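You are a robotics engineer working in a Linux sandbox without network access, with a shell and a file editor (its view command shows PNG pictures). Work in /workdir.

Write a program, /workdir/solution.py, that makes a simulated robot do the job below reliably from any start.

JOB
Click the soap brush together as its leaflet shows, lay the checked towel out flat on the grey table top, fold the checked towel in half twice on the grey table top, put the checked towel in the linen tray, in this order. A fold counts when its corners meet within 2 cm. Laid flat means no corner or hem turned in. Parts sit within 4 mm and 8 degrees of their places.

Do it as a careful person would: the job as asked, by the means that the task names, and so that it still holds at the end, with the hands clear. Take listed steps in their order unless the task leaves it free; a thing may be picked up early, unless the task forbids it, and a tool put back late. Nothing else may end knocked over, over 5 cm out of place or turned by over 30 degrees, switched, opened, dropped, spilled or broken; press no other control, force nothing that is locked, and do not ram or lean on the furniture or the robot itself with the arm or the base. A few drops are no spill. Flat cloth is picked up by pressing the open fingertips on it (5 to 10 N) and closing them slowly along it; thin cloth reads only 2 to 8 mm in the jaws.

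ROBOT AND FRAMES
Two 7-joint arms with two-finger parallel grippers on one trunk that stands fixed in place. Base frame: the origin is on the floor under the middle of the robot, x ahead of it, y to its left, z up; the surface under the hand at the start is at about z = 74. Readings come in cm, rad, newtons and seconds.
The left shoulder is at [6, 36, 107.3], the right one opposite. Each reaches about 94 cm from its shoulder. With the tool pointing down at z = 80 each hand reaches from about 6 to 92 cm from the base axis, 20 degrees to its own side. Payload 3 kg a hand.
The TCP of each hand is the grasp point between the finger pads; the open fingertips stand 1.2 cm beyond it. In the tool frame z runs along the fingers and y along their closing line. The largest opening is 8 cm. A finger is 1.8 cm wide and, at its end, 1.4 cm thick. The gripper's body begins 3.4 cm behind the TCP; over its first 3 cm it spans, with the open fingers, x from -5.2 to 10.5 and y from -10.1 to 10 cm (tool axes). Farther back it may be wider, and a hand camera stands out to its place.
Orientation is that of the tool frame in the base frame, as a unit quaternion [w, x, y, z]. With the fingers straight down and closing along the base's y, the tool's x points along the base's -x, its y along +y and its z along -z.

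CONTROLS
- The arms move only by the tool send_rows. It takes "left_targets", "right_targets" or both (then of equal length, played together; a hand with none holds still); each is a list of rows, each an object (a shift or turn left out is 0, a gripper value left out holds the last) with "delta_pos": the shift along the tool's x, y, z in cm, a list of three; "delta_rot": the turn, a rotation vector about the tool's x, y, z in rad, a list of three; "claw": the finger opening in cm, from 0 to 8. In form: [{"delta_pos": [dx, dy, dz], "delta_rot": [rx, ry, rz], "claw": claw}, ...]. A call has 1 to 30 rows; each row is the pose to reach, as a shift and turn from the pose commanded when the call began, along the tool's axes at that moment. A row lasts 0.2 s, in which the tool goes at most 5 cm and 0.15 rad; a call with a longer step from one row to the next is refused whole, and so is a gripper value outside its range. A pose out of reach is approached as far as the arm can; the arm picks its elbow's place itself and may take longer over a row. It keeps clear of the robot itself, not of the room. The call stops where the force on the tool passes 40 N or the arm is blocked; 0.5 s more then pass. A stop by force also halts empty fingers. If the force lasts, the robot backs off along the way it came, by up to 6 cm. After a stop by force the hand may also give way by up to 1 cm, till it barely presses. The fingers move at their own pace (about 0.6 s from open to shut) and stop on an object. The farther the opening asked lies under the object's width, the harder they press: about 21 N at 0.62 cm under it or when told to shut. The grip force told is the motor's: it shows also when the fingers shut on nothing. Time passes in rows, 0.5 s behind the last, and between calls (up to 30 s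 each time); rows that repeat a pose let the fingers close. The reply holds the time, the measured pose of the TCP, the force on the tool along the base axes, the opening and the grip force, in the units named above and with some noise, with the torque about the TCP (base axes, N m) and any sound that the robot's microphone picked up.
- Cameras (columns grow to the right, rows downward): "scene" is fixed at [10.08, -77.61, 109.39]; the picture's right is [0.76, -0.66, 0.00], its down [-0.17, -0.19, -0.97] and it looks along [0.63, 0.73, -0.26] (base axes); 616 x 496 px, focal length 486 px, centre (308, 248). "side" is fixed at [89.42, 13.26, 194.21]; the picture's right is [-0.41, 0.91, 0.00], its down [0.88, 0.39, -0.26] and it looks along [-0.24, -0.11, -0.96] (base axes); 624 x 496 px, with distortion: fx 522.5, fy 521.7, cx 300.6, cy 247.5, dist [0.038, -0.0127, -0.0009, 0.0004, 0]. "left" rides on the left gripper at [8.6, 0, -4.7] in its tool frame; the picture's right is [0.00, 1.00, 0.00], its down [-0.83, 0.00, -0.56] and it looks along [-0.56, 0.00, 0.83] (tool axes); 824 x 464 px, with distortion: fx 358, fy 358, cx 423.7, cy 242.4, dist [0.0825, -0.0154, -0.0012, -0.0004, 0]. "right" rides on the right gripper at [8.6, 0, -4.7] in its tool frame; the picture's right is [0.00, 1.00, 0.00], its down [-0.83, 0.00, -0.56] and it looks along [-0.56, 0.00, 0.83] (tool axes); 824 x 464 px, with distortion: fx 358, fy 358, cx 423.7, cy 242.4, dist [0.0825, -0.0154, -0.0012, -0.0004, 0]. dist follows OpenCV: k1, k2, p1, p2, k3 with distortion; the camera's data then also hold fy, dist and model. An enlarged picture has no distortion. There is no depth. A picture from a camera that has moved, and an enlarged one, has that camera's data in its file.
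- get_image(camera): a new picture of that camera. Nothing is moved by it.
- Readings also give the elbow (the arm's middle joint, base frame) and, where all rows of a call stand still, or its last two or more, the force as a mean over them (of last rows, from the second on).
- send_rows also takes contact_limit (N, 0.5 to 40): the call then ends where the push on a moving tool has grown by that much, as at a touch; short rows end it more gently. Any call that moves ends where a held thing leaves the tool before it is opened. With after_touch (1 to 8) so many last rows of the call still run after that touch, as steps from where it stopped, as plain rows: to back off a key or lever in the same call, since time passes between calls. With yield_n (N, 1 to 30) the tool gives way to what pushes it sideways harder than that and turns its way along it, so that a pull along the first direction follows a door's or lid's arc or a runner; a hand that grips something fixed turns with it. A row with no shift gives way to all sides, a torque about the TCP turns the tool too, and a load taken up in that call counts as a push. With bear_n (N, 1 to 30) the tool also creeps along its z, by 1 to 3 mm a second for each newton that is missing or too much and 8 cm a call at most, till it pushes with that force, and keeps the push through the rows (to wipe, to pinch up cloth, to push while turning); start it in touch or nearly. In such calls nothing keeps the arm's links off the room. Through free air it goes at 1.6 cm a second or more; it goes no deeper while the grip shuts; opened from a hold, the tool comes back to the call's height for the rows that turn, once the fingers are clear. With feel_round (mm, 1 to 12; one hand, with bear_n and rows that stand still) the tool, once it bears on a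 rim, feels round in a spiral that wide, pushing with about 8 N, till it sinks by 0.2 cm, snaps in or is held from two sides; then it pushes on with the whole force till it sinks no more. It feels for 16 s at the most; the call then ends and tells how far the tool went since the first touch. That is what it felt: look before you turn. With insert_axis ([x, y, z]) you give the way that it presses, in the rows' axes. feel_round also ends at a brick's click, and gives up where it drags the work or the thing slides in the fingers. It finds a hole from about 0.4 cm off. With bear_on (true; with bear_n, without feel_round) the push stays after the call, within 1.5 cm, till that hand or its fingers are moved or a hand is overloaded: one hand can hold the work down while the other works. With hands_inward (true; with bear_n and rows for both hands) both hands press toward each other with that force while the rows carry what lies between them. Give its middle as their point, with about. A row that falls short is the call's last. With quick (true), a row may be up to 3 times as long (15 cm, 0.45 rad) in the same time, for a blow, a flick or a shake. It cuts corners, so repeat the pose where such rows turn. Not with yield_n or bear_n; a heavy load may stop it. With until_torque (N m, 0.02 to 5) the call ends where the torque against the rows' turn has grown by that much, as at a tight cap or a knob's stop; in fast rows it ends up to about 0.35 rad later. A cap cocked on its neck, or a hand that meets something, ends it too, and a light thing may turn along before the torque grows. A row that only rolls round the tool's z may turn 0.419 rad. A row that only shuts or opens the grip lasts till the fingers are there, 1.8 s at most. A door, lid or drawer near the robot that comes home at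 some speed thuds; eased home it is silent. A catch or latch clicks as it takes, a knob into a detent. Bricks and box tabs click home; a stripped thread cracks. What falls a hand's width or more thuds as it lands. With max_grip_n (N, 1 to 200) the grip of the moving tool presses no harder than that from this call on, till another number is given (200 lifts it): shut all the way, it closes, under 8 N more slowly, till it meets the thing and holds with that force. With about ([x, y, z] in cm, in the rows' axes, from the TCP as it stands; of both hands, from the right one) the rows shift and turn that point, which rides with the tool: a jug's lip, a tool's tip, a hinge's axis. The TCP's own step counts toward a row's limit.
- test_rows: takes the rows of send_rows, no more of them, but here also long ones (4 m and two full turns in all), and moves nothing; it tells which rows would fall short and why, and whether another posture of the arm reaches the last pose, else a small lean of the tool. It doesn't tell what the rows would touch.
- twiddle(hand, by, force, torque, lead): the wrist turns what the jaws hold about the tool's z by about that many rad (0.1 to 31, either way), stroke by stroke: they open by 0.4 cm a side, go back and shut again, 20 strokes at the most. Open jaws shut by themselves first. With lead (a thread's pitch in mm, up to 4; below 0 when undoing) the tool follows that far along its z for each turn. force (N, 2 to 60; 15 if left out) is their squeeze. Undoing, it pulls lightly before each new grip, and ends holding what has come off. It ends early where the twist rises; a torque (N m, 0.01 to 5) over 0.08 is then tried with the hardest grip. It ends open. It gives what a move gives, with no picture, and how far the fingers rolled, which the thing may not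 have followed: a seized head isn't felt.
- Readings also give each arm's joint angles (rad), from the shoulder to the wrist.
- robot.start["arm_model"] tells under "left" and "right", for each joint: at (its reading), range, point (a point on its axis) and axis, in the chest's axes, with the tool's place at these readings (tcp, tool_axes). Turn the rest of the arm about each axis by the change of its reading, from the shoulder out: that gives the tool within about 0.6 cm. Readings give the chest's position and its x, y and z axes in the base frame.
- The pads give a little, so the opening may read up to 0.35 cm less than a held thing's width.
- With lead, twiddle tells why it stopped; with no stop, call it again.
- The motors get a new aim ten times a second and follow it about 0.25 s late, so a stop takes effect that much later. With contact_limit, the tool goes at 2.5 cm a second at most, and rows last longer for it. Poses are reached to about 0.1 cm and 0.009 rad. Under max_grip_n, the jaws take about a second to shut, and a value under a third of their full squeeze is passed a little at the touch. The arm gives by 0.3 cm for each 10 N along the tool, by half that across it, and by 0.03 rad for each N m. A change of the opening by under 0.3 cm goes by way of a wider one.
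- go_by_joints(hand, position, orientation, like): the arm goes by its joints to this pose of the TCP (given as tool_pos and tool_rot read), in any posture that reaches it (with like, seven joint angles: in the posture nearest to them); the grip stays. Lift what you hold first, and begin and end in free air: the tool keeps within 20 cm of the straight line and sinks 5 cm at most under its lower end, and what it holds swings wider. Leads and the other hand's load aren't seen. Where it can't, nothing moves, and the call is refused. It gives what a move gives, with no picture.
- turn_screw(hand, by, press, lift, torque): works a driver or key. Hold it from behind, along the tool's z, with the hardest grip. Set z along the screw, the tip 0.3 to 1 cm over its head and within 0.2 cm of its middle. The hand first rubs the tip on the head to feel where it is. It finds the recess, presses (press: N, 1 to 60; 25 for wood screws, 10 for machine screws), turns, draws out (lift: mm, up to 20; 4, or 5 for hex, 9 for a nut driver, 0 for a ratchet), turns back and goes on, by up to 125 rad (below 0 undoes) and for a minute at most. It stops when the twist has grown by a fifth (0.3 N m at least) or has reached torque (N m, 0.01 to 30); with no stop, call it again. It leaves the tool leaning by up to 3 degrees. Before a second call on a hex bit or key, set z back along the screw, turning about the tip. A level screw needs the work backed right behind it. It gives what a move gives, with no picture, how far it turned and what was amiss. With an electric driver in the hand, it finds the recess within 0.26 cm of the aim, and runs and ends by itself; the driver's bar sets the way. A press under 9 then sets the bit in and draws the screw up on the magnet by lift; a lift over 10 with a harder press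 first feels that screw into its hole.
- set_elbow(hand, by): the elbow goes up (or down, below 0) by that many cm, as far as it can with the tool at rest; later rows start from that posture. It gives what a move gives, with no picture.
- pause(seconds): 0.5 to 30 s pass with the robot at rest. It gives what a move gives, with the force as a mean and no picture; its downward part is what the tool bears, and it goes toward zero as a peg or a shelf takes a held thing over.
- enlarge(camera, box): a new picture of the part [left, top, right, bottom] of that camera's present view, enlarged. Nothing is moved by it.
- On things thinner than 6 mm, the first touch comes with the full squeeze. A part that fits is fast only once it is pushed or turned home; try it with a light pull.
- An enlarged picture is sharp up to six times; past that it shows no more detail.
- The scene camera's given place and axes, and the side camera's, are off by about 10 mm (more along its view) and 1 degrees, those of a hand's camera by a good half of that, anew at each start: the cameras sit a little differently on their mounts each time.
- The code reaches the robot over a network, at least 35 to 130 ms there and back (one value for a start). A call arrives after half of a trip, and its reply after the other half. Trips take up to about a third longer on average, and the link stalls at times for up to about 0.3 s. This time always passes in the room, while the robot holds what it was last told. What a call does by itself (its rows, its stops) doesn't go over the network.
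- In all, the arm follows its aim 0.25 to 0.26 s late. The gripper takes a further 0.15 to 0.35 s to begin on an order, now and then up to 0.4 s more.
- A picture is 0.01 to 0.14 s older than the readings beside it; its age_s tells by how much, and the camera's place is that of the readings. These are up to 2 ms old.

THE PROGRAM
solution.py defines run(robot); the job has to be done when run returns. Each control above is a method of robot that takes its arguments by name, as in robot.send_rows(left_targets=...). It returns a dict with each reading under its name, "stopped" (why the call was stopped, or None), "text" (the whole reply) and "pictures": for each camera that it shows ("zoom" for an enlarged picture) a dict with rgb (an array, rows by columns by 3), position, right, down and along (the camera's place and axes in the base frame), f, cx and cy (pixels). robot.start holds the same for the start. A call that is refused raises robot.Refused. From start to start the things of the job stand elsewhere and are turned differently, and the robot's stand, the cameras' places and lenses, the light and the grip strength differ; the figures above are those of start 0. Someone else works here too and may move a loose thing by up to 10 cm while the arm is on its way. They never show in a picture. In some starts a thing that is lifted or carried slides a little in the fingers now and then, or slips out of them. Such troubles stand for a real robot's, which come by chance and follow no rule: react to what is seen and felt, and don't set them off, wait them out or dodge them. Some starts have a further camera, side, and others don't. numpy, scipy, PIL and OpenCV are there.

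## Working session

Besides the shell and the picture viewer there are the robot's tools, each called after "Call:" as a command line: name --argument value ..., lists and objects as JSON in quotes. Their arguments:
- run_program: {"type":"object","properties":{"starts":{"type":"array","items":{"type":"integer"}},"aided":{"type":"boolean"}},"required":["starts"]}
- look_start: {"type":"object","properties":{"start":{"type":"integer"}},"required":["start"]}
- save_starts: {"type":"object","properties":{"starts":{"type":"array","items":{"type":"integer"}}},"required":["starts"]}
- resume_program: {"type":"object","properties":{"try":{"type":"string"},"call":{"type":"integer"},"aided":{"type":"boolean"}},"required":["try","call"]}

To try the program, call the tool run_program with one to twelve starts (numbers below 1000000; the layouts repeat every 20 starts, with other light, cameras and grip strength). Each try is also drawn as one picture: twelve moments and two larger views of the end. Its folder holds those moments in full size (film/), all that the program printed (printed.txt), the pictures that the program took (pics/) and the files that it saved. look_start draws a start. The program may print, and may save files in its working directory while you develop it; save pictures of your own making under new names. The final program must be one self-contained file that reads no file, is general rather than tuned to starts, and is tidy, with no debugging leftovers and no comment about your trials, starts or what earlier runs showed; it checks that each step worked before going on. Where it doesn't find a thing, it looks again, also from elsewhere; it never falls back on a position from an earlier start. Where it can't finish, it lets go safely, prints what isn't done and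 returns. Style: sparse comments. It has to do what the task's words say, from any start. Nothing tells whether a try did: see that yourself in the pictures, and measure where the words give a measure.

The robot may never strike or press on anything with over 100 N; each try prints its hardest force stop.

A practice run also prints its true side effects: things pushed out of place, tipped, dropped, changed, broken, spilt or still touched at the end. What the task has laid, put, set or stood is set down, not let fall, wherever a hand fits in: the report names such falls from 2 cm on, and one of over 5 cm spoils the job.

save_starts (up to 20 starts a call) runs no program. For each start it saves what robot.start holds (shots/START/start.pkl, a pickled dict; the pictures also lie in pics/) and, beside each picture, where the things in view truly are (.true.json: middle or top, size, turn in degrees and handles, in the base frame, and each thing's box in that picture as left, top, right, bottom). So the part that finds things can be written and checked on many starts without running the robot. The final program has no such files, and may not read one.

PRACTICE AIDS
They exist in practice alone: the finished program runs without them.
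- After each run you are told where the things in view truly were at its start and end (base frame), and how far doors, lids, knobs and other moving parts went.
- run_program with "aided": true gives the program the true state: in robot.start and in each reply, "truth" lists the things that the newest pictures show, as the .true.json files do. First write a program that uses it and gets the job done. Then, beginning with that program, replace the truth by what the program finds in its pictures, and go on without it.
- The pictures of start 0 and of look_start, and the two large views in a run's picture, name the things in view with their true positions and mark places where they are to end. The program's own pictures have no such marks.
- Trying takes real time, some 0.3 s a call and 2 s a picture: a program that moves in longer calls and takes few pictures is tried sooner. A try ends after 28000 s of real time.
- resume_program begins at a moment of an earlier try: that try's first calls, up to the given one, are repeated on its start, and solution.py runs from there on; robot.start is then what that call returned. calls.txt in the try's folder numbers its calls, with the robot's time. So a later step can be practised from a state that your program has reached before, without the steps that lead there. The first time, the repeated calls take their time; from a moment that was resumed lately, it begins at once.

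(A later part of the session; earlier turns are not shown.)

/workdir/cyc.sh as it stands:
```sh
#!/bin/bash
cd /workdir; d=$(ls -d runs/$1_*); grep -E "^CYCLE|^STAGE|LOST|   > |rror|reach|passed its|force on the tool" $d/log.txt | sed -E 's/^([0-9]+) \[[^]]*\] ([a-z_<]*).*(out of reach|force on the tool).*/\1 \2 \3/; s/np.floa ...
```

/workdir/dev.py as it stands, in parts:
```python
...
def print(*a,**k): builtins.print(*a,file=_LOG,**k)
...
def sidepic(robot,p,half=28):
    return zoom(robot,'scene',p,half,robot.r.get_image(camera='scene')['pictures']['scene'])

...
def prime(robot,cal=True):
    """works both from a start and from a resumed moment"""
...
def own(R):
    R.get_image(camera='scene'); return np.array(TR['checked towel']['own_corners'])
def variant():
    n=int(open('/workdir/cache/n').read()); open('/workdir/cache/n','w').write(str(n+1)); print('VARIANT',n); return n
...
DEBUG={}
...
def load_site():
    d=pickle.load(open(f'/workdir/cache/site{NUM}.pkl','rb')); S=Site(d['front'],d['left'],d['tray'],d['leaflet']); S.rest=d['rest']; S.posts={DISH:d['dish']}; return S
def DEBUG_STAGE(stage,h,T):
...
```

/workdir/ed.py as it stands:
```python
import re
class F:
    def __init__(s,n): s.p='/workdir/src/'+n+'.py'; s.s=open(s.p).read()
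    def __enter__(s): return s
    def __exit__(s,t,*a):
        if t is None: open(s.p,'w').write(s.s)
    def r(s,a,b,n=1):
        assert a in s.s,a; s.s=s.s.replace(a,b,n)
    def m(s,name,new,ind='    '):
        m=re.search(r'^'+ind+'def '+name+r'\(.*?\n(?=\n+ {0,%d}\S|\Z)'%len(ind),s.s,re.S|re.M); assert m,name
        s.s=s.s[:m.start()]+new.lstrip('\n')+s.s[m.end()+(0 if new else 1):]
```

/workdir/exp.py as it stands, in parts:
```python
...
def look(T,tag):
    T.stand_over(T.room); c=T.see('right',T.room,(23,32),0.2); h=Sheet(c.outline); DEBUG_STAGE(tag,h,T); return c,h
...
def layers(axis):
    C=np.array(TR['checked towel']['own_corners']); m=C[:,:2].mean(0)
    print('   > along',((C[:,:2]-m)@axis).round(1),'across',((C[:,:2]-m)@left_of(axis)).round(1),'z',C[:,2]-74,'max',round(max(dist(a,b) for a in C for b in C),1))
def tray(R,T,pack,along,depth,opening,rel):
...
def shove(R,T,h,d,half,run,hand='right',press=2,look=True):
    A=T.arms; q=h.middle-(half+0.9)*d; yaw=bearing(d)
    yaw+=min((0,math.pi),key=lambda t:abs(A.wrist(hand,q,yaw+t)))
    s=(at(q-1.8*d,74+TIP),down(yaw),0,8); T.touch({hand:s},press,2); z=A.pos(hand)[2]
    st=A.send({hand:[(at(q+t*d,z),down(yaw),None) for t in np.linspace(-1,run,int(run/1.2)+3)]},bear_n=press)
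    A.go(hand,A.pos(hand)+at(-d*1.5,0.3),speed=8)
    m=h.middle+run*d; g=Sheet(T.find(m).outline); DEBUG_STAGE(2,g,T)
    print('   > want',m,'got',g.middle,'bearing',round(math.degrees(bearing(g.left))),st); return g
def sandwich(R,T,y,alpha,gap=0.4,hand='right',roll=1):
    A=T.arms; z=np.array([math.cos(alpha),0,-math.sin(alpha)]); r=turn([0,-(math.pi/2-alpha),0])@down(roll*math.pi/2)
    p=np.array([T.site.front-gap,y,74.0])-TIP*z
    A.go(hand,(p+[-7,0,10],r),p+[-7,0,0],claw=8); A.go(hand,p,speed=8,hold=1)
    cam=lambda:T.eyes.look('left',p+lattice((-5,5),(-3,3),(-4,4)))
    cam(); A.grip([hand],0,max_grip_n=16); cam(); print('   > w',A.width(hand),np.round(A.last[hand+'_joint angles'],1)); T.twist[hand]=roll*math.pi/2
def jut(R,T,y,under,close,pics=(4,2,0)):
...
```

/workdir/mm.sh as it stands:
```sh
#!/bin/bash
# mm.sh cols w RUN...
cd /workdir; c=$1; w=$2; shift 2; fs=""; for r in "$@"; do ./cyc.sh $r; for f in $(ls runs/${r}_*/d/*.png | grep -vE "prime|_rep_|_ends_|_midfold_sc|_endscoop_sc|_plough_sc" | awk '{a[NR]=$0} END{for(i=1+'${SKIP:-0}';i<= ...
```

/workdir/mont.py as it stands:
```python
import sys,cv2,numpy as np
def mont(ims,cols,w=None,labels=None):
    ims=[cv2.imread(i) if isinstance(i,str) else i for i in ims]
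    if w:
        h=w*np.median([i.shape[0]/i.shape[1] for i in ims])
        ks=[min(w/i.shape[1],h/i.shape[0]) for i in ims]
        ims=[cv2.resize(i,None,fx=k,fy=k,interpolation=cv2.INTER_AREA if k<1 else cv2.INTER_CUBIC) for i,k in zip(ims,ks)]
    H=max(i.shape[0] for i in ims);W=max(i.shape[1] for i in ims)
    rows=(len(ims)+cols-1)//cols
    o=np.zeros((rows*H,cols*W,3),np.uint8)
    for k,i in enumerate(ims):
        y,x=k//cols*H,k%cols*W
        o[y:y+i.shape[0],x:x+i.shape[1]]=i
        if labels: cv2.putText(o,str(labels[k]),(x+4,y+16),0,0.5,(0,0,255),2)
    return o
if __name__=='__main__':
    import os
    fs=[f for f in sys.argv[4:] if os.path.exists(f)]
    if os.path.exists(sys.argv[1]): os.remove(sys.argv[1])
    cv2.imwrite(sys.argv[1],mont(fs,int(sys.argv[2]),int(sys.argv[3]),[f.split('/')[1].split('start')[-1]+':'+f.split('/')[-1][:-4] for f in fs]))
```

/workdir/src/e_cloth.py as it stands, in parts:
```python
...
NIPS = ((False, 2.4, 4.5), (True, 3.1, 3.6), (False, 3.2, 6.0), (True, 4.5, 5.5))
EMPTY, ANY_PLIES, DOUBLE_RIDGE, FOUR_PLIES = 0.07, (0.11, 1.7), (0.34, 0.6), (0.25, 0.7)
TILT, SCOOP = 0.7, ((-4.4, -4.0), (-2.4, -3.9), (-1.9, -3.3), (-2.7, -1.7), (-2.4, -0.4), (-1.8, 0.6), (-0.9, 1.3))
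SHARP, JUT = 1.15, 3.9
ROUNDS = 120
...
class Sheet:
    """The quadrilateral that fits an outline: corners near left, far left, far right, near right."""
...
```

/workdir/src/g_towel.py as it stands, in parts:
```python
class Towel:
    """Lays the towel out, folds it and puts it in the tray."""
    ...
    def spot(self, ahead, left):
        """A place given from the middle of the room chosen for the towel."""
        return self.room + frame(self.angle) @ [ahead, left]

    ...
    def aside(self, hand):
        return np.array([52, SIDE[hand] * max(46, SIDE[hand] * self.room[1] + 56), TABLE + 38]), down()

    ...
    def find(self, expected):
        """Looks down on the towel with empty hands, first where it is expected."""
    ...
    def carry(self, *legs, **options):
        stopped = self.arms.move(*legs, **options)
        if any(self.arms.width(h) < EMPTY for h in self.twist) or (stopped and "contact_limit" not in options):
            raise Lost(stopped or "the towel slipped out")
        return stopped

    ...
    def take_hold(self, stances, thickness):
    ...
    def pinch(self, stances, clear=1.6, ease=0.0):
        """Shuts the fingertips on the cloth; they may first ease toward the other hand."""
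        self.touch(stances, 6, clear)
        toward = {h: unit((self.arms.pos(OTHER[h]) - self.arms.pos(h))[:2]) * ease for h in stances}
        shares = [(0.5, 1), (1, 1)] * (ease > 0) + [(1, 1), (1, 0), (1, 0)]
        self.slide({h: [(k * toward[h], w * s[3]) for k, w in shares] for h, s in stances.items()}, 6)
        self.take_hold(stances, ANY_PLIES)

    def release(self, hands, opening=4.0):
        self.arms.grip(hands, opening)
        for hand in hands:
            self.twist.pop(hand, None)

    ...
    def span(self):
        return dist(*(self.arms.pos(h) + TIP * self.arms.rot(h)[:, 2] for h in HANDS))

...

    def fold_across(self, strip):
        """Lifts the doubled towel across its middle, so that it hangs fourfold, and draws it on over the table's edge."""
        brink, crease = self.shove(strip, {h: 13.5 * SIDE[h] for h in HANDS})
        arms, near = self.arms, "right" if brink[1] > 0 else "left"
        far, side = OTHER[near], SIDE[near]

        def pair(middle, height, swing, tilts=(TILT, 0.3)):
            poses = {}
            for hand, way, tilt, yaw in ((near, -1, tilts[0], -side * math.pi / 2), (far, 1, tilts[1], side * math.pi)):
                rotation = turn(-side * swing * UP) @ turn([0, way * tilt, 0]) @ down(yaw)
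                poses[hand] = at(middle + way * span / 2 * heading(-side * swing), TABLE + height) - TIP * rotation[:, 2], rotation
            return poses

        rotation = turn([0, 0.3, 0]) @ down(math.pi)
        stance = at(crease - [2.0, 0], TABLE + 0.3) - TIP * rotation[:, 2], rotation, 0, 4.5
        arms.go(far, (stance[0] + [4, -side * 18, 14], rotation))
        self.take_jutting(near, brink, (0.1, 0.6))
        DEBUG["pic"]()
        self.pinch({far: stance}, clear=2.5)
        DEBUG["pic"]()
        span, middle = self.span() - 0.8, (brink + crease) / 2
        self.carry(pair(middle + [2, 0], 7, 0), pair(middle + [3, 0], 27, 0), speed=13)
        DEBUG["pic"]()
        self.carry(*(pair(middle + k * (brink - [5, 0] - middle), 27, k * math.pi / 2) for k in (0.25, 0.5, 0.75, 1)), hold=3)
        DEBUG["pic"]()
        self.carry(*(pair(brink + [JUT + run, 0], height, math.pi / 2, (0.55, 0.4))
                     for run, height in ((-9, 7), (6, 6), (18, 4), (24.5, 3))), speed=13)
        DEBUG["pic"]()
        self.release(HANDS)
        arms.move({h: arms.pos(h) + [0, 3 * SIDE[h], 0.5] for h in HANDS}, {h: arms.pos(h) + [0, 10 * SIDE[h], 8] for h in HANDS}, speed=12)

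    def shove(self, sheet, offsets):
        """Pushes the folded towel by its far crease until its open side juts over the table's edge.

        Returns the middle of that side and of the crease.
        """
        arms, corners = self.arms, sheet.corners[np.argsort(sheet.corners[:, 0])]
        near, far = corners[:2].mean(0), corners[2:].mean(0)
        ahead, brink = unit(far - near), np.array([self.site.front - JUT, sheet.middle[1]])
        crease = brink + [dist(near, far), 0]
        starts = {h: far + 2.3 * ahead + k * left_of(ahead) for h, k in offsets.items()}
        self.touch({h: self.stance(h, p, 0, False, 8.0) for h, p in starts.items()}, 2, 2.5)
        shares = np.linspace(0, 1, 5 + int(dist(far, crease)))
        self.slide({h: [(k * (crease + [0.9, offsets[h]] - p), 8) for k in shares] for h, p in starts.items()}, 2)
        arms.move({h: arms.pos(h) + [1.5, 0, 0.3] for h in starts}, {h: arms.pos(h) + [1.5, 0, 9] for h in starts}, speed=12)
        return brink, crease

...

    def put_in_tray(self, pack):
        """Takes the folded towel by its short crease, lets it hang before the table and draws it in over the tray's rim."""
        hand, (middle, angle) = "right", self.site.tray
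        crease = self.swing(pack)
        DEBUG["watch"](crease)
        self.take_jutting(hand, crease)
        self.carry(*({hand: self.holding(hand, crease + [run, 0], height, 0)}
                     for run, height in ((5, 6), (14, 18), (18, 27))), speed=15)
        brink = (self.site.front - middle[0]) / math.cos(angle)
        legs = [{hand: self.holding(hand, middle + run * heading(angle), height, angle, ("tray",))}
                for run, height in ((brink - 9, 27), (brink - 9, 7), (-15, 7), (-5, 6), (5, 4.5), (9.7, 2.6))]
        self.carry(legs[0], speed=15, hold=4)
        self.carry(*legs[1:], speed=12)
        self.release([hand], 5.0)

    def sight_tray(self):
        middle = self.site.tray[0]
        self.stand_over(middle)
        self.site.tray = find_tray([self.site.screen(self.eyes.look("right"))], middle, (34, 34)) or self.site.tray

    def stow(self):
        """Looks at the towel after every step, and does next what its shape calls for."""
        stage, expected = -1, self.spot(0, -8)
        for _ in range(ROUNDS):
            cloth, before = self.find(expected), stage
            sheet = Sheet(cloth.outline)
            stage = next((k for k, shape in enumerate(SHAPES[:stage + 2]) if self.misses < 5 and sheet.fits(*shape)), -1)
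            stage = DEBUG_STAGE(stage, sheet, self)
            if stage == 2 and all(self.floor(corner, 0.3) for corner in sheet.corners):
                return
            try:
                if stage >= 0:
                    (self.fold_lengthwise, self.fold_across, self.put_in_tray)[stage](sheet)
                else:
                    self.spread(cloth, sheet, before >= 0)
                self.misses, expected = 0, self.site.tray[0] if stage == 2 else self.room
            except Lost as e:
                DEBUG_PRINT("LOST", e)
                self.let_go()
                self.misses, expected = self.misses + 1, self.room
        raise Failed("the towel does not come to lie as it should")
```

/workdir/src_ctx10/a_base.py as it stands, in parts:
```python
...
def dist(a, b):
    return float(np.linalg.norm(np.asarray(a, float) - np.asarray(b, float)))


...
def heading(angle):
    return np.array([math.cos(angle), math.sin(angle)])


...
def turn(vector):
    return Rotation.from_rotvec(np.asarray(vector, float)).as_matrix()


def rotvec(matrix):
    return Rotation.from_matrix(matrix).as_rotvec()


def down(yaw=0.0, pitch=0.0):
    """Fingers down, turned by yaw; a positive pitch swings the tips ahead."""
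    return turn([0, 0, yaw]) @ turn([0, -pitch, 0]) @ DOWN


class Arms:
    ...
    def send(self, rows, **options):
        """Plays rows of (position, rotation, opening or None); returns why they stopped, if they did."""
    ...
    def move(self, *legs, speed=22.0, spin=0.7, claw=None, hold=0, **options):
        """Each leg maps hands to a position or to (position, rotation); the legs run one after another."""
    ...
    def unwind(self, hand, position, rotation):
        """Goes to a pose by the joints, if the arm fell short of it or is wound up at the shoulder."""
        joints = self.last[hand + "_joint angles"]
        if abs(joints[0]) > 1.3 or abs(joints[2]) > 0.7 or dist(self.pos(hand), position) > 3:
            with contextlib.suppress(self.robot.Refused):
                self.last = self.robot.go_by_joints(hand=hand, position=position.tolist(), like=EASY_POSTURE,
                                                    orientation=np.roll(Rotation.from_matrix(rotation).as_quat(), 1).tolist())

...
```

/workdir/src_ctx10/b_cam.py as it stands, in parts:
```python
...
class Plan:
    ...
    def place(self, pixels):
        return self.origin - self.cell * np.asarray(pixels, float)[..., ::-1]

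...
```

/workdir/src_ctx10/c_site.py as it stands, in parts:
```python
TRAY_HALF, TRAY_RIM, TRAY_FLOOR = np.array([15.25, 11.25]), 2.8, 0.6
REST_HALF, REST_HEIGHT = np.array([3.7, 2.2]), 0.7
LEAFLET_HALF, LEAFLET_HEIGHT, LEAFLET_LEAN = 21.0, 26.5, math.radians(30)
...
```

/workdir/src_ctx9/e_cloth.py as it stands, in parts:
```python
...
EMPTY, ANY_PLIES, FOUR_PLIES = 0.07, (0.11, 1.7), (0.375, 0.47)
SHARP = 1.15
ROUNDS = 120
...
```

```bash
cd /workdir && cut -c1-230 runs/129_start79/log.txt | tail -n +14; SKIP=1 ./mm.sh 3 420 129 >/dev/null
```

```text
15 [39|399.8] take_jutting<fold_across l:[50.3,-1.2,76.2] w0.28 g14 F[0,0,2]
16 [41|400.9] take_hold<take_jutting l:[50.2,-1.2,77.0] w0.29 g13 F[1,0,0]
   > pinched l 0.29
18 [48|403.2] touch<pinch r:[63.2,-1.1,78.0] w4.44 g0 F[0,0,2]
19 [52|404.6] touch<pinch r:[63.3,-1.2,75.9] w4.44 g0 F[0,0,0]
20 [54|405.7] touch<pinch r:[63.2,-1.2,75.6] w4.44 g0 F[0,0,6]
21 [70|409.4] slide<pinch r:[63.2,-1.1,75.6] w0.51 g15 F[0,0,7]
22 [77|410.5] take_hold<pinch r:[63.1,-1.2,76.0] w0.51 g14 F[0,1,0]
   > pinched r 0.51
24 [92|413.5] fold_across l:[53.2,-1.2,101.9] w0.29 g13 F[0,0,-1] r:[65.3,-1.1,102.1] w0.51 g14 F[0,1,0]
26 [109|417.9] fold_across l:[43.2,5.2,102.0] w0.29 g14 F[0,-1,0] r:[43.1,-7.1,102.1] w0.51 g14 F[0,0,0]
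28 [129|423.0] fold_across l:[76.4,4.9,78.1] w0.29 g14 F[0,0,1] r:[76.5,-7.2,78.2] w0.46 g14 F[0,1,0]
30 [134|424.3] release<fold_across l:[76.4,5.0,78.1] w3.96 g0 F[1,0,-1] r:[76.4,-7.3,78.2] w3.99 g0 F[0,1,0]
31 [138|427.0] fold_across l:[76.5,14.8,86.1] w3.96 g0 F[0,0,0] r:[76.4,-17.2,86.2] w3.99 g0 F[-1,-1,0]
32 [141|432.9] stand_over l:[52.1,54.8,112.2] w3.96 g0 F[0,0,0] r:[64.4,-1.2,113.9] w3.99 g0 F[0,-1,0]
33 [144|437.0] unwind<stand_over l:[52.0,54.8,112.0] w3.96 g0 F[0,0,0] r:[64.4,-1.2,113.9] w3.99 g0 F[0,0,0]
34 [145|438.9] stand_over r:[64.3,-1.2,113.9] w7.98 g0 F[0,0,0]
     sheet mid [67.88 -0.06] L[24.37 25.46] W[19.49 17.49] rag 2.3 blunt [0.  2.8 0.9 0.3] area 453
STAGE b @035 mid[-3.  1.] L[24.4 25.5] W[19.5 17.5] r2.3 b2.8 a0.289 open 0.28 SPREAD 6.4 [-1.6 -2.7  2.1  2.2]
   > along [ 1.7  2.9 -2.2 -2.4] across [ 1.3  1.7 -1.3 -1.8] z [0.1 0.4 0.3 0.1] max 6.4
RES calls 35
```

View /workdir/v/a.jpg

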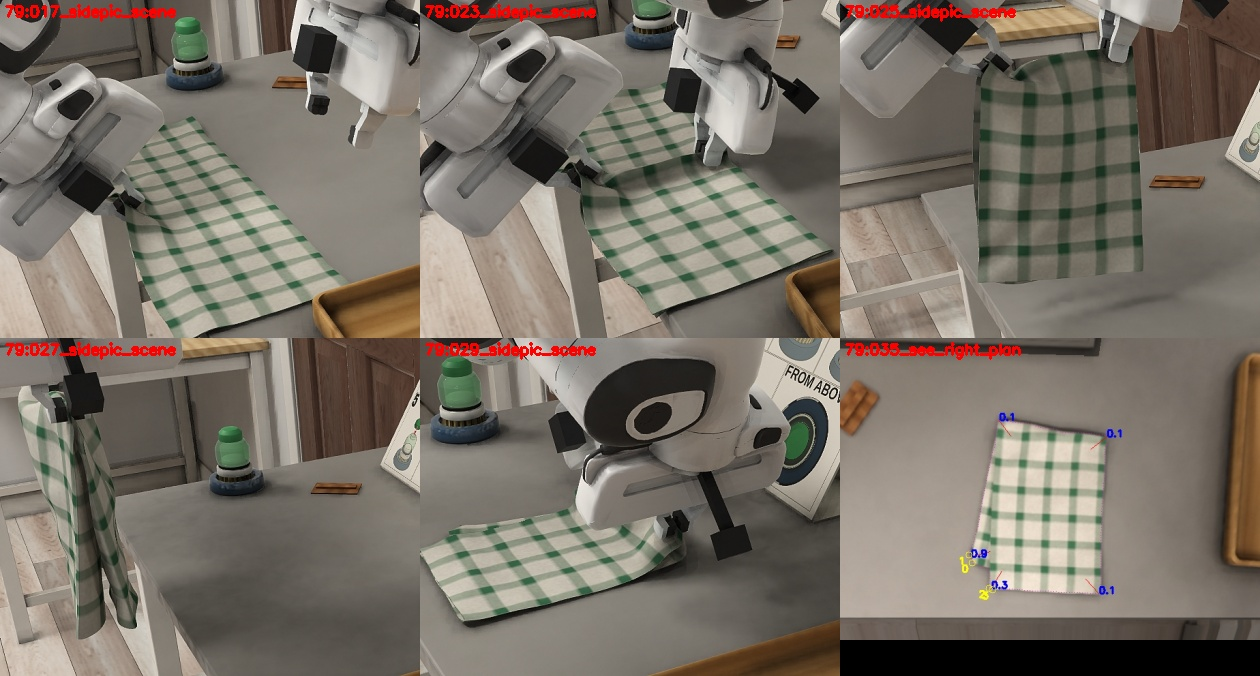

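```bash
cd /workdir && cat >> exp.py <<'E'
def ylay(R,T,path,near='left'):
    A=T.arms; far=OTHER[near]; s=SIDE[near]; span=T.span(); y=np.mean([(A.pos(h)+TIP*A.rot(h)[:,2])[1] for h in HANDS])
    def pair(run,hn,hf,tn,tf,roll):
        P={}
        for h,z,t,yaw in((near,hn,tn,-s*(math.pi-roll)),(far,hf,tf,s*math.pi/2)):
            r=turn([-SIDE[h]*t,0,0])@down(yaw); P[h]=np.array([T.site.front+run,y+SIDE[h]*span/2,74+z])-TIP*r[:,2],r
        return P
    own(R); layers(heading(0))
    T.carry(*(pair(*p) for p in path),speed=13); own(R); layers(heading(0)); T.release(HANDS)
    A.move({h: A.pos(h) + [0, 3 * SIDE[h], 0.5] for h in HANDS}, {h: A.pos(h) + [0, 10 * SIDE[h], 8] for h in HANDS}, speed=12)
    look(T,'b'); layers(heading(0))
E
echo 0 > cache/n
cat > solution.py <<'E'
exec(open('/workdir/dev.py').read()); exec(open('/workdir/exp.py').read())
@guarded
def run(robot):
    SHOW.clear(); R,A,E=prime(robot); T=Towel(A,E,load_site()); v=variant()
    ylay(R,T,[[(-9,7,7,.6,.3,.5),(6,6,6,.5,.3,1.2),(18,4,4,.4,.3,1.57),(24.5,1.5,1.5,.35,.3,1.57)],
              [(-9,7,7,.6,.3,0),(6,6,6,.5,.3,0),(18,4,4,.4,.3,0),(24.5,1.5,1.3,.4,.3,0)]][v])
E
```

```text
(no output)
```

Call:
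resume_program --try "129_start79" --call 244 --aided true

```text
start 79: the program ran to its end; ended at 437 s after 12 calls; force stops 0; side effects: none; picture: runs/130_start79/film.png
truly, at the start (base frame, cm): brush dish middle [82.0, 11.7, 75.0], turned 114.0 degrees; bristle head middle [58.4, 31.6, 76.1], turned -90.0 degrees; brush seal middle [83.3, 28.8, 74.9], turned -125.0 degrees; soap chamber middle [70.7, 13.5, 76.2], turned 113.0 degrees; push top middle [62.0, 24.0, 74.9], turned 41.0 degrees; checked towel middle [72.6, -1.7, 75.9], its own corners [[69.1, 10.2, 74.1], [76.8, 2.4, 74.1], [79.7, -0.7, 74.1], [63.6, -15.9, 74.1]], 24% lying open; grey table top top [82.7, -4.8, 74.0], turned -90.0 degrees; linen tray top [73.9, -39.5, 74.6], turned -94.0 degrees; ring rest middle [83.3, 28.8, 74.3], turned -125.0 degrees; linen tray middle [73.9, -39.5, 75.4], turned -94.0 degrees
truly, at the end (base frame, cm): brush dish middle [70.4, 38.1, 75.0], turned 109.0 degrees; bristle head middle [70.3, 38.2, 76.9], turned -91.0 degrees; brush seal middle [70.3, 38.2, 77.9], turned -124.0 degrees; soap chamber middle [70.3, 38.2, 80.4], turned 170.0 degrees; push top middle [70.3, 38.2, 82.9], turned 41.0 degrees; checked towel middle [67.0, -0.2, 74.5], its own corners [[56.5, 8.2, 74.1], [57.1, 8.8, 74.2], [56.4, 8.8, 75.0], [56.4, 8.3, 74.2]], 26% lying open; grey table top top [82.7, -4.8, 74.0], turned -90.0 degrees; linen tray top [73.9, -39.5, 74.6], turned -94.0 degrees
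```

Call:
resume_program --try "129_start79" --call 244 --aided true

```text
start 79: the program ran to its end; ended at 438 s after 12 calls; force stops 0; side effects: none; picture: runs/131_start79/film.png
truly, at the start (base frame, cm): brush dish middle [82.0, 11.7, 75.0], turned 114.0 degrees; bristle head middle [58.4, 31.6, 76.1], turned -90.0 degrees; brush seal middle [83.3, 28.8, 74.9], turned -125.0 degrees; soap chamber middle [70.7, 13.5, 76.2], turned 113.0 degrees; push top middle [62.0, 24.0, 74.9], turned 41.0 degrees; checked towel middle [72.6, -1.7, 75.9], its own corners [[69.1, 10.2, 74.1], [76.8, 2.4, 74.1], [79.7, -0.7, 74.1], [63.6, -15.9, 74.1]], 24% lying open; grey table top top [82.7, -4.8, 74.0], turned -90.0 degrees; linen tray top [73.9, -39.5, 74.6], turned -94.0 degrees; ring rest middle [83.3, 28.8, 74.3], turned -125.0 degrees; linen tray middle [73.9, -39.5, 75.4], turned -94.0 degrees
truly, at the end (base frame, cm): brush dish middle [70.4, 38.1, 75.0], turned 109.0 degrees; bristle head middle [70.3, 38.2, 76.9], turned -91.0 degrees; brush seal middle [70.3, 38.2, 77.9], turned -124.0 degrees; soap chamber middle [70.3, 38.2, 80.4], turned 170.0 degrees; push top middle [70.3, 38.2, 82.9], turned 41.0 degrees; checked towel middle [68.2, 1.4, 74.4], its own corners [[59.6, 11.3, 74.1], [60.7, 11.8, 74.4], [55.8, 8.8, 74.3], [55.8, 8.3, 74.1]], 28% lying open; grey table top top [82.7, -4.8, 74.0], turned -90.0 degrees; linen tray top [73.9, -39.5, 74.6], turned -94.0 degrees
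```

```bash
cd /workdir && ./mm.sh 2 520 130 131
```

```text
along [ 1. 1.6 -1.6 -1. ] across [-0.2 -0.1 1.1 -0.6] z [6.3 7. 6.8 6.2] max 3.5;along [-0.2 0.5 -0.2 -0.2] across [-0.3 0.3 0.3 -0.2] z [0.1 0.2 1. 0.2] max 1.1;STAGE b @012 mid[-4. 1.] L[24.3 23.7] W[17.3 17.2] r0.7 b0.4 a0.265 open 0.26 SPREAD 1.1 [ 0.1 -0.5 0.2 0.2];along [-0.1 0.5 -0.2 -0.2] across [-0.3 0.3 0.3 -0.2] z [0.1 0.2 1. 0.2] max 1.1;
along [ 1. 1.6 -1.6 -1. ] across [-0.2 -0.1 1.1 -0.6] z [6.3 7. 6.8 6.2] max 3.5;along [ 1.7 2.8 -2.3 -2.4] across [ 1.1 1.5 -1.1 -1.6] z [0.1 0.4 0.4 0.1] max 6.1;STAGE b @012 mid[-3. 2.] L[24.5 24.6] W[19.3 17.1] r2.1 b2.7 a0.284 open 0.28 SPREAD 6.0 [-1.5 -2.6 2.1 2.1];along [ 1.6 2.7 -2.2 -2.2] across [ 1.2 1.8 -1.2 -1.8] z [0.1 0.4 0.3 0.1] max 6.0;
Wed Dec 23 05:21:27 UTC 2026
```

View /workdir/v/a.jpg

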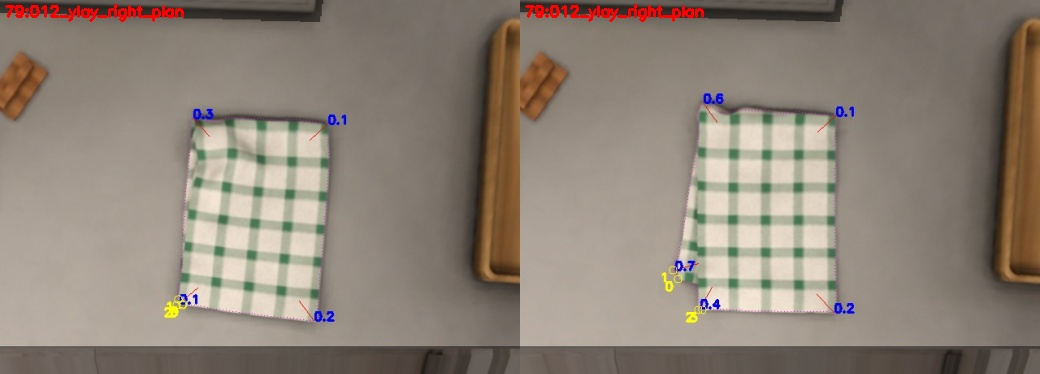

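```bash
cd /workdir && cat > solution.py <<'E'
exec(open('/workdir/dev.py').read()); exec(open('/workdir/exp.py').read())
@guarded
def run(robot):
    SHOW.clear(); R,A,E=prime(robot); hand='right'; A.go('left',(np.array([45,55,112.]),down()))
    for front in (32,37,42,47,52):
        out=[]
        for y in (8,4,0,-4,-8):
            def pose(a,h,t,op=8.0): r=turn([0,-t,0])@down(math.pi/2); return np.array([front+a,y,74+h])-op/2*r[:,1]-TIP*r[:,2],r
            home=(np.array([front+8,y,112.]),down()); A.go(hand,A.pos(hand)+8*UP,home); A.unwind(hand,*home); e=[]
            for leg in ([(-6,9,0),(-6.7,3,0)],[(-6.4,-3,.55)],[(-4.4,-4,.7),(-1.9,-3.3,.7)],[(-2.4,-.4,.7),(-.9,1.3,.7)],[(-.9,1.3,.7,0)]):
                A.go(hand,*(pose(*p) for p in leg)); p,r=pose(*leg[-1]); e.append(f"{dist(p,A.pos(hand)):.1f}/{np.linalg.norm(rotvec(r.T@A.rot(hand))):.2f}".replace('0.','.'))
            print('   >',front,y,*e,np.round(A.last[hand+'_joint angles'],1))
E
```

```text
(no output)
```

Call:
run_program --starts '[79]' --aided true

```text
start 79: the program ran to its end; ended at 353 s after 170 calls; force stops 0; side effects: none; picture: runs/132_start79/film.png
truly, at the start (base frame, cm): brush dish middle [82.0, 11.7, 75.0], turned 114.0 degrees; bristle head middle [58.4, 31.6, 76.1], turned -90.0 degrees; brush seal middle [83.3, 28.8, 74.9], turned -125.0 degrees; soap chamber middle [70.7, 13.5, 76.2], turned 113.0 degrees; push top middle [62.0, 24.0, 74.9], turned 41.0 degrees; checked towel middle [72.6, -1.7, 75.9], its own corners [[69.1, 10.2, 74.1], [76.8, 2.4, 74.1], [79.7, -0.7, 74.1], [63.6, -15.9, 74.1]], 24% lying open; grey table top top [82.7, -4.8, 74.0], turned -90.0 degrees; linen tray top [73.9, -39.5, 74.6], turned -94.0 degrees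; ring rest middle [83.3, 28.8, 74.3], turned -125.0 degrees; linen tray middle [73.9, -39.5, 75.4], turned -94.0 degrees
truly, at the end (base frame, cm): brush dish middle [82.0, 11.7, 75.0], turned 114.0 degrees; bristle head middle [58.4, 31.6, 76.1], turned -90.0 degrees; brush seal middle [83.3, 28.8, 74.9], turned -125.0 degrees; soap chamber middle [70.7, 13.5, 76.2], turned 113.0 degrees; push top middle [62.0, 24.0, 74.9], turned 41.0 degrees; checked towel middle [72.6, -1.7, 75.9], its own corners [[69.1, 10.2, 74.1], [76.8, 2.4, 74.1], [79.7, -0.7, 74.1], [63.6, -15.9, 74.1]], 24% lying open; grey table top top [82.7, -4.8, 74.0], turned -90.0 degrees; linen tray top [73.9, -39.5, 74.6], turned -94.0 degrees; linen tray middle [73.9, -39.5, 75.4], turned -94.0 degrees
```

```bash
cd /workdir && grep "   >" runs/132_start79/log.txt | tr -s ' '; sed -n 246,308p src/f_brush.py
```

```text
 > 32 8 .1/.01 .1/.01 3.7/.12 .1/.00 .1/.01 [ 1.6 0.6 -0.4 2.3 -1.4 0.5 1. ]
 > 32 4 .3/.01 .2/.00 3.4/.09 .1/.00 .1/.01 [ 1.1 0.5 -0. 2.4 -1.7 0.6 1.1]
 > 32 0 .1/.01 .1/.01 4.1/.15 .1/.00 .0/.00 [ 2.3 0.9 -0.9 2.7 0.1 -0.2 -0. ]
 > 32 -4 .2/.01 .1/.00 3.5/.10 .1/.00 .1/.00 [ 1.3 0.4 -0.3 2.6 -1.9 0.5 1.3]
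 > 32 -8 .3/.01 .1/.01 3.8/.13 .1/.01 .1/.01 [ 1.9 0.8 -0.4 2.8 0.9 -0.5 -0.8]
 > 37 8 .1/.01 .1/.01 .2/.01 .2/.01 .1/.01 [ 2. 0.9 -0.9 2.3 -0.7 0. 0.6]
 > 37 4 .1/.01 .1/.00 .1/.00 .1/.01 .1/.00 [ 2.1 1. -0.8 2.5 0.5 -0.1 -0.5]
 > 37 0 .0/.00 .1/.01 .1/.01 .1/.00 .0/.00 [ 1.3 0.5 -0.3 2.4 -1.8 0.5 1.2]
 > 37 -4 .2/.01 .2/.01 .1/.00 .1/.00 .0/.00 [ 2. 0.9 -0.7 2.7 0.6 -0.4 -0.7]
 > 37 -8 .3/.01 .2/.00 .1/.00 .1/.00 .1/.00 [ 1.3 0.4 -0.4 2.6 -2.1 0.5 1.4]
 > 42 8 .1/.00 .2/.00 .1/.00 .0/.00 .2/.00 [ 1.9 0.9 -0.9 2.3 -0.7 -0. 0.4]
 > 42 4 .1/.01 .2/.00 .1/.00 .1/.00 .1/.01 [ 2. 1. -1. 2.4 -0.5 -0.2 0.3]
 > 42 0 .2/.01 .1/.00 .1/.00 .1/.01 .1/.00 [ 2. 1. -0.9 2.5 -0. -0.3 -0.2]
 > 42 -4 .2/.01 .0/.01 .1/.01 .2/.01 .2/.01 [ 1.4 0.5 -0.5 2.4 -2. 0.3 1.4]
 > 42 -8 .2/.01 .2/.00 .1/.01 .1/.00 .1/.00 [ 2. 1.1 -1.1 2.7 -0.5 -0.5 0.3]
 > 47 8 .2/.01 .1/.01 .3/.01 .0/.01 .1/.01 [ 1.7 0.9 -0.9 2.2 -0.8 -0. 0.5]
 > 47 4 .2/.00 .2/.00 .1/.01 .1/.01 .1/.01 [ 1.8 1. -0.8 2.3 0.3 -0.2 -0.5]
 > 47 0 .1/.00 .2/.01 .2/.00 .1/.00 .0/.01 [ 1.8 1. -1. 2.4 -0.5 -0.3 0.2]
 > 47 -4 .1/.00 .1/.01 .2/.01 .1/.01 .2/.01 [ 1.8 1. -0.9 2.5 -0.1 -0.4 -0.1]
 > 47 -8 .1/.00 .2/.00 .1/.00 .2/.00 .1/.01 [ 1.5 0.8 -0.5 2.6 0.5 -0.5 -0.9]
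 > 52 8 .2/.01 .2/.01 .1/.01 .1/.00 .1/.01 [ 1.6 1. -0.8 2.1 -0.8 -0. 0.3]
 > 52 4 .2/.00 .1/.01 .0/.00 .2/.01 .2/.01 [ 1.7 1. -0.8 2.2 0.2 -0.2 -0.5]
 > 52 0 .2/.00 .1/.01 .1/.00 .1/.00 .2/.00 [ 1.7 1. -0.9 2.3 -0.4 -0.3 0. ]
 > 52 -4 .2/.01 .2/.00 .2/.01 .1/.01 .1/.01 [ 1.7 1. -0.9 2.4 -0.3 -0.4 -0.1]
 > 52 -8 .2/.01 .0/.00 .0/.00 .1/.01 .1/.01 [ 1.6 1. -0.9 2.5 -0.1 -0.5 -0.3]
    def way_aside(self, edge):
        """Two straight slides that take the dish well to the left of the given place."""
        site, start = self.site, at(self.place_of(DISH), TABLE)
        places = lattice(site.front + np.arange(5, 33, 1.5), site.left - np.arange(4.5, 44, 1.5), (TABLE,))
        least = min(DISH.radius + 0.8, site.gaps(start, (DISH,)) - 0.1)

        def open_to(end):
            return site.gaps(np.linspace(end, places, 16), (DISH,)).min(0) > least

        first = np.linalg.norm(places - start, axis=1)
        merit = np.minimum(places[:, 1] - edge[1], 17) - 0.1 * np.abs(places[:, 0] - edge[0]) - 0.05 * first
        reached = open_to(start)
        for goal in places[np.argsort(-merit)]:
            second = np.linalg.norm(places - goal, axis=1)
            usable = site.gaps(goal, (DISH,)) > DISH.radius + 1 and reached & open_to(goal) & (second > 2.5)
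            if np.any(usable):
                return places[usable][np.argmin((first + second)[usable]), :2], goal[:2]
        raise Failed("the brush can't be slid out of the towel's way")

    def slide_aside(self, edge):
        """Draws the dish along by the brush and sets the brush back in its middle."""
        via, goal = self.way_aside(edge)
        planned = self.site.posts[DISH][0]
        tips = self.take_hold(CHAMBER, via, goal)
        if dist(tips[:2], planned) > 1.5:
            raise Lost("the brush has been moved")
        middle = goal - DISH_PLAY * unit(goal - via)
        self.go(*((place, tips[2] + 0.55) for place in (tips, via, goal)), speed=7, hold=2)
        self.go((middle, tips[2] + 0.3), (middle, tips[2]), speed=1, hold=1)
        self.note(DISH, middle)
        if not self.holds(CHAMBER):
            raise Lost("the brush slipped out")

    def holds_together(self):
        """Lifts the brush a little by its top and looks whether the head comes along."""
        tips = self.take_hold(TOP)
        before, low = self.eyes.look(self.HAND), self.tips()
        self.go((tips, tips[2] + 1.1), speed=3, hold=1)
        after, lift = self.eyes.look(self.HAND), self.tips() - low
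        self.go((tips, tips[2]), speed=2, hold=1)
        side = np.vstack([circle(2.6, z) for z in np.arange(2.4, 4.3, 0.1)])
        side = side[side @ unit((before.eye - tips) * [1, 1, 0]) > 2] + at(tips, TABLE)
        rose, stayed = (np.abs(after.sample(side + shift)[0] - before.sample(side)[0]).mean() for shift in (lift, 0))
        DEBUG_PRINT("pull", rose, stayed, lift)
        return rose < stayed

    def assemble(self, views, edge):
        """Puts the brush together and leaves it to the left of the given place."""
        self.take_stock(views)
        self.arms.go("right", (np.array([38, -46, TABLE + 36]), down()))
        for part in PARTS[1:]:
            self.mount(part)
        for _ in range(5):
            fast = False
            with contextlib.suppress(Lost):
                self.slide_aside(edge)
                self.let_go()
                fast = self.holds_together()
            self.let_go()
            if fast and self.sits(TOP):
                self.site.posts = {DISH: self.site.posts[DISH]}
                return
        raise Failed("the brush does not hold together")
```

```bash
cd /workdir && grep -vE "F\[[-0-9,]*\]$|   >" runs/132_start79/log.txt | cut -c1-220 | head -6
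```

```text
5 [6|11.1]  r:[28.7,8.0,74.0] w7.98 g0 F[0,0,0] right hand out of reach, approached as far as the arm can: row 1 (row 1: the arm would meet the robot's body; 
12 [15|25.6]  r:[29.0,4.0,73.9] w7.98 g0 F[1,0,0] right hand out of reach, approached as far as the arm can: row 2 (row 2: the arm would meet the robot's body; 
18 [22|36.3]  r:[28.3,0.0,74.0] w7.98 g0 F[1,0,1] right hand out of reach, approached as far as the arm can: row 1 (row 1: the arm would meet the robot's body; 
25 [32|52.8]  r:[29.0,-4.1,73.9] w7.98 g0 F[0,0,-1] right hand out of reach, approached as far as the arm can: row 2 (row 2: the arm would meet the robot's body; 
31 [38|63.6]  r:[28.6,-7.9,74.1] w7.98 g0 F[0,0,0] right hand out of reach, approached as far as the arm can: row 1 (row 1: the arm would meet the robot's body; 
```

```bash
cd /workdir && python3 - <<'E'
from ed import F
with F('g_towel') as f:
    f.m('take_jutting','''
    def slanted(self, hand, place, height, tilt, opening, yaw=0.0):
        """The pose with the fingers slanting ahead, one below the other, and the lower one's tip at a place."""
        rotation = turn(yaw * UP) @ turn([0, -tilt, 0]) @ down(-SIDE[hand] * math.pi / 2)
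        return at(place, TABLE + height) + rotation @ [0, SIDE[hand] * opening / 2, -TIP], rotation

    def take_jutting(self, hand, brink, thickness):
        """Slips the lower finger under the cloth that juts over the table's edge, raises it and shuts the other on it."""
        legs = [{hand: self.slanted(hand, brink + [ahead, 0], height, tilt, 8)} for ahead, height, tilt in SCOOP]
        self.carry(*legs[:3], claw={hand: 8})
        self.carry(*legs[3:], speed=6)
        ahead, height, tilt = SCOOP[-1]
        self.arms.send({hand: [(*self.slanted(hand, brink + [ahead, 0], height, tilt, w), w)
                               for w in np.linspace(7.5, 0, 13)]}, max_grip_n=16)
        self.take_hold({hand: (*self.arms.pose(hand), -SIDE[hand] * math.pi / 2)}, thickness)
''')
    f.r('''np.array([self.site.front - JUT, sheet.middle[1]])
        crease = brink + [dist(near, far), 0]''','''np.array([self.site.front - MARGIN, sheet.middle[1]])
        crease = brink + [dist(near, far) - JUT, 0]''')
    f.r("Returns the middle of that side and of the crease.","Returns the place on the edge under its middle, and the middle of the crease.")
    f.m('fold_across','''
    def fold_across(self, strip):
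        """Lifts the doubled towel across its middle, so that it hangs fourfold, and draws it on over the table's edge."""
        brink, crease = self.shove(strip, {h: 13.5 * SIDE[h] for h in HANDS})
        arms, near = self.arms, "right" if brink[1] > 0 else "left"
        far, side = OTHER[near], SIDE[near]

        def pair(middle, height, share):
            poses, swing = {}, -side * share * math.pi / 2
            for hand, way, tilt, yaw in ((near, -1, TILT - 0.3 * share, -side * math.pi / 2 - swing), (far, 1, 0.3, math.pi)):
                rotation = turn(swing * UP) @ turn([0, way * tilt, 0]) @ down(yaw)
                poses[hand] = at(middle + way * span / 2 * heading(swing), TABLE + height) - TIP * rotation[:, 2], rotation
            return poses

        rotation = turn([0, 0.3, 0]) @ down(math.pi)
        stance = at(crease - [2.0, 0], TABLE + 0.3) - TIP * rotation[:, 2], rotation, 0, 4.5
        arms.go(far, (stance[0] + [4, -side * 18, 14], rotation))
        self.take_jutting(near, brink, TWO_PLIES)
        self.pinch({far: stance}, clear=2.5)
        span, middle = self.span() - 0.8, (brink + crease) / 2
        start = np.array([brink[0], max(brink[1], -3)])
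        self.carry(pair(middle + [1, 0], 7, 0), pair(middle + [2, 0], 27, 0), speed=13)
        self.carry(*(pair(middle + k * (start - [8, 0] - middle), 27, k) for k in (0.25, 0.5, 0.75, 1)), hold=3)
        DEBUG["pic"]()
        self.carry(*(pair(start + [run, 0], height, 1) for run, height in ((-8, 7), (7, 6), (19, 4), (24.5, 1.5))), speed=13)
        self.release(HANDS)
        arms.move(*({h: arms.pos(h) + [0, out * SIDE[h], up] for h in HANDS} for out, up in ((1, 3), (7, 12))), speed=12)
''')
    f.m('put_in_tray','''
    def put_in_tray(self, pack):
        """Takes the folded towel by its open end, stands its crease in the tray's far end and lays it back from there."""
        hand, (middle, angle) = "right", self.site.tray

        def pose(run, height, tilt, opening=0.0):
            return self.slanted(hand, middle + run * heading(angle), height, tilt, opening, angle)

        self.arms.go("left", self.aside("left"))
        brink = self.shove(pack, {hand: 0})[0]
        self.take_jutting(hand, brink, FOUR_PLIES)
        DEBUG["pic"]()
        self.carry(*({hand: self.slanted(hand, brink + [run, 0], height, 0.5, 0)} for run, height in ((2, 8), (9, 19), (15, 29))),
                   speed=15)
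        self.carry({hand: pose(11, 29, 0.5)}, speed=15, hold=4)
        DEBUG["pic"]()
        self.carry(*({hand: pose(run, height, 0.45)} for run, height in ((11, 23), (8, 20), (0, 14), (-6.5, 7), (-9.6, 2.0))),
                   speed=11)
        DEBUG["pic"]()
        self.arms.send({hand: [(*pose(-9.6, 2.0, 0.45, 0.7 * w), w) for w in (1, 2, 3, 4, 4, 4)]})
        self.release([hand])
        self.arms.go(hand, pose(-11, 4, 0.45, 2.8), pose(-13, 9, 0.45, 2.8), speed=8)
''')
    f.r("self.site.tray[0] if stage == 2 else self.room","(self.spot(-6, 0), self.spot(-4, 3), self.site.tray[0], self.room)[stage]")
with F('e_cloth') as f:
    f.r("TILT, SCOOP = 0.7, ((-4.4, -4.0), (-2.4, -3.9), (-1.9, -3.3), (-2.7, -1.7), (-2.4, -0.4), (-1.8, 0.6), (-0.9, 1.3))\n",
'''JUT, TILT = 2.7, 0.66
# The lower fingertip's way under jutting cloth: its place from the table's edge, its height and the hand's tilt.
SCOOP = ((-4.5, 9, 0), (-5.5, 3, 0.1), (-5, -0.5, 0.52), (-3, -2.8, 0.64), (-0.8, -3.5, TILT),
         (-1.5, -1.7, TILT), (-1.2, -0.4, TILT), (-0.6, 0.6, TILT), (0.3, 1.3, TILT))
''')
    f.r("SHARP, JUT = 1.15, 3.9","SHARP = 1.15")
    f.r("DOUBLE_RIDGE, FOUR_PLIES = 0.07, (0.11, 1.7), (0.34, 0.6), (0.25, 0.7)","TWO_PLIES, FOUR_PLIES = 0.07, (0.11, 1.7), (0.17, 0.7), (0.3, 1.2)")
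with F('c_site') as f:
    f.r("REST_HALF,","MARGIN = 1.2\nREST_HALF,")
E
cat > solution.py <<'E'
exec(open('/workdir/dev.py').read()); exec(open('/workdir/exp.py').read())
@guarded
def run(robot):
    SHOW.clear(); R,A,E=prime(robot); T=Towel(A,E,load_site())
    c,h=look(T,'a'); T.fold_across(h); c,h=look(T,'b'); layers(heading(0)); print('RES calls',R.n)
    DEBUG['pic']=lambda:sidepic(R,A.pos('right')+([0,0,-11] if A.pos('right')[2]>95 else [8,0,0]),16)
    T.put_in_tray(h); c=T.find(T.site.tray[0]); DEBUG_STAGE('t',Sheet(c.outline),T); layers(heading(0)); print('   > tray',T.site.tray[0],Sheet(c.outline).middle)
E
```

```text
(no output)
```

Call:
resume_program --try "126_start79" --call 215 --aided true

```text
start 79: the program ran to its end; ended at 457 s after 41 calls; force stops 1, the hardest at 40 N; side effects: none; picture: runs/133_start79/film.png
truly, at the start (base frame, cm): brush dish middle [82.0, 11.7, 75.0], turned 114.0 degrees; bristle head middle [58.4, 31.6, 76.1], turned -90.0 degrees; brush seal middle [83.3, 28.8, 74.9], turned -125.0 degrees; soap chamber middle [70.7, 13.5, 76.2], turned 113.0 degrees; push top middle [62.0, 24.0, 74.9], turned 41.0 degrees; checked towel middle [72.6, -1.7, 75.9], its own corners [[69.1, 10.2, 74.1], [76.8, 2.4, 74.1], [79.7, -0.7, 74.1], [63.6, -15.9, 74.1]], 24% lying open; grey table top top [82.7, -4.8, 74.0], turned -90.0 degrees; linen tray top [73.9, -39.5, 74.6], turned -94.0 degrees; ring rest middle [83.3, 28.8, 74.3], turned -125.0 degrees; linen tray middle [73.9, -39.5, 75.4], turned -94.0 degrees
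truly, at the end (base frame, cm): brush dish middle [70.4, 38.1, 75.0], turned 109.0 degrees; bristle head middle [70.3, 38.2, 76.9], turned -91.0 degrees; brush seal middle [70.3, 38.2, 77.9], turned -124.0 degrees; soap chamber middle [70.3, 38.2, 80.4], turned 170.0 degrees; push top middle [70.3, 38.2, 82.9], turned 41.0 degrees; checked towel middle [56.3, -1.2, 73.5], its own corners [[50.5, 6.7, 68.3], [50.6, 6.8, 68.1], [48.9, 6.3, 68.4], [50.0, 6.0, 68.3]], 21% lying open; grey table top top [82.7, -4.8, 74.0], turned -90.0 degrees; linen tray top [73.9, -39.5, 74.6], turned -94.0 degrees; ring rest middle [83.3, 28.8, 74.3], turned -125.0 degrees
```

```bash
cd /workdir && SKIP=1 ./mm.sh 3 420 133; tail -3 runs/133_start79/log.txt | cut -c1-200
```

```text
STAGE a @006 mid[-9. 0.] L[47.7 47.2] W[16.9 16.9] r0.9 b0.6 a0.513 open 0.51 PAIRS [-0.2 -0.3] [-0.3 -0.3];pinched l 0.26;pinched r 0.44;STAGE b @030 mid[-6. 0.] L[24.1 22.6] W[17.7 17.4] r0.6 b0.7 a0.265 open 0.26 SPREAD 1.2 [ 0.2 0.3 -0.5 0.1];along [-0.2 -0.3 0.5 -0.1] across [ 0.2 0.2 -0.1 -0.4] z [0.3 0.1 1. 0.5] max 1.2;36 shove<put_in_tray force on the tool;pinched r 0.0; T.put_in_tray(h); c=T.find(T.site.tray[0]); DEBUG_STAGE('t',Sheet(c.outline),T); layers(heading(0)); print(' > tray',T.site.tray[0],Sheet(c.outline).middle);
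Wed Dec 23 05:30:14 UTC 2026
    raise Missed("the pinch did not take the cloth as it should")
<run_path>.Missed: the pinch did not take the cloth as it should
```

View /workdir/v/a.jpg

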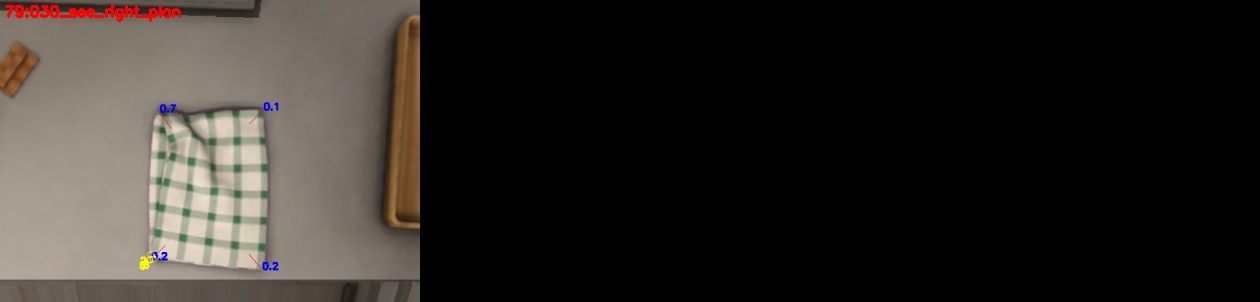

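```bash
cd /workdir && grep -E "^(3[1-9]) " runs/133_start79/log.txt | cut -c1-260; python3 - <<'E'
import cv2
a=cv2.imread('/workdir/runs/133_start79/d/030_see_right.png'); print(a.shape); h,w=a.shape[:2]
cv2.imwrite('/workdir/v/a.jpg',cv2.resize(a[h//4:h*9//10,w//4:w*3//4],None,fx=1.3,fy=1.3))
E
```

```text
31 [127|435.6] put_in_tray l:[52.0,54.8,111.9] w4.0 g0 F[-1,1,-1]
32 [128|438.1] touch<shove r:[79.0,-1.3,77.8] w7.98 g0 F[0,1,1]
33 [129|439.5] touch<shove r:[79.1,-1.4,75.8] w7.98 g0 F[1,-1,0]
34 [129|440.6] touch<shove r:[79.1,-1.4,75.5] w7.98 g0 F[0,0,0]
35 [136|443.2] slide<shove r:[72.3,-1.1,75.4] w7.98 g0 F[3,1,2]
36 [138|444.1] shove<put_in_tray r:[72.8,-1.0,75.3] w7.96 g0 F[1,0,2] stops so far: 1, the hardest at 40 N stopped in row 2 (right hand): the force on the tool passed its limit at 40 N (the readings are from after the
37 [147|448.2] take_jutting<put_in_tray r:[48.6,-1.0,76.5] w7.98 g0 F[0,0,-1] stops so far: 1, the hardest at 40 N
38 [151|451.0] take_jutting<put_in_tray r:[53.5,-1.0,78.6] w7.98 g0 F[1,0,-1] stops so far: 1, the hardest at 40 N
39 [158|454.1] take_jutting<put_in_tray r:[50.2,-1.0,76.3] w0.0 g14 F[0,-1,0] stops so far: 1, the hardest at 40 N
(460, 824, 3)
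```

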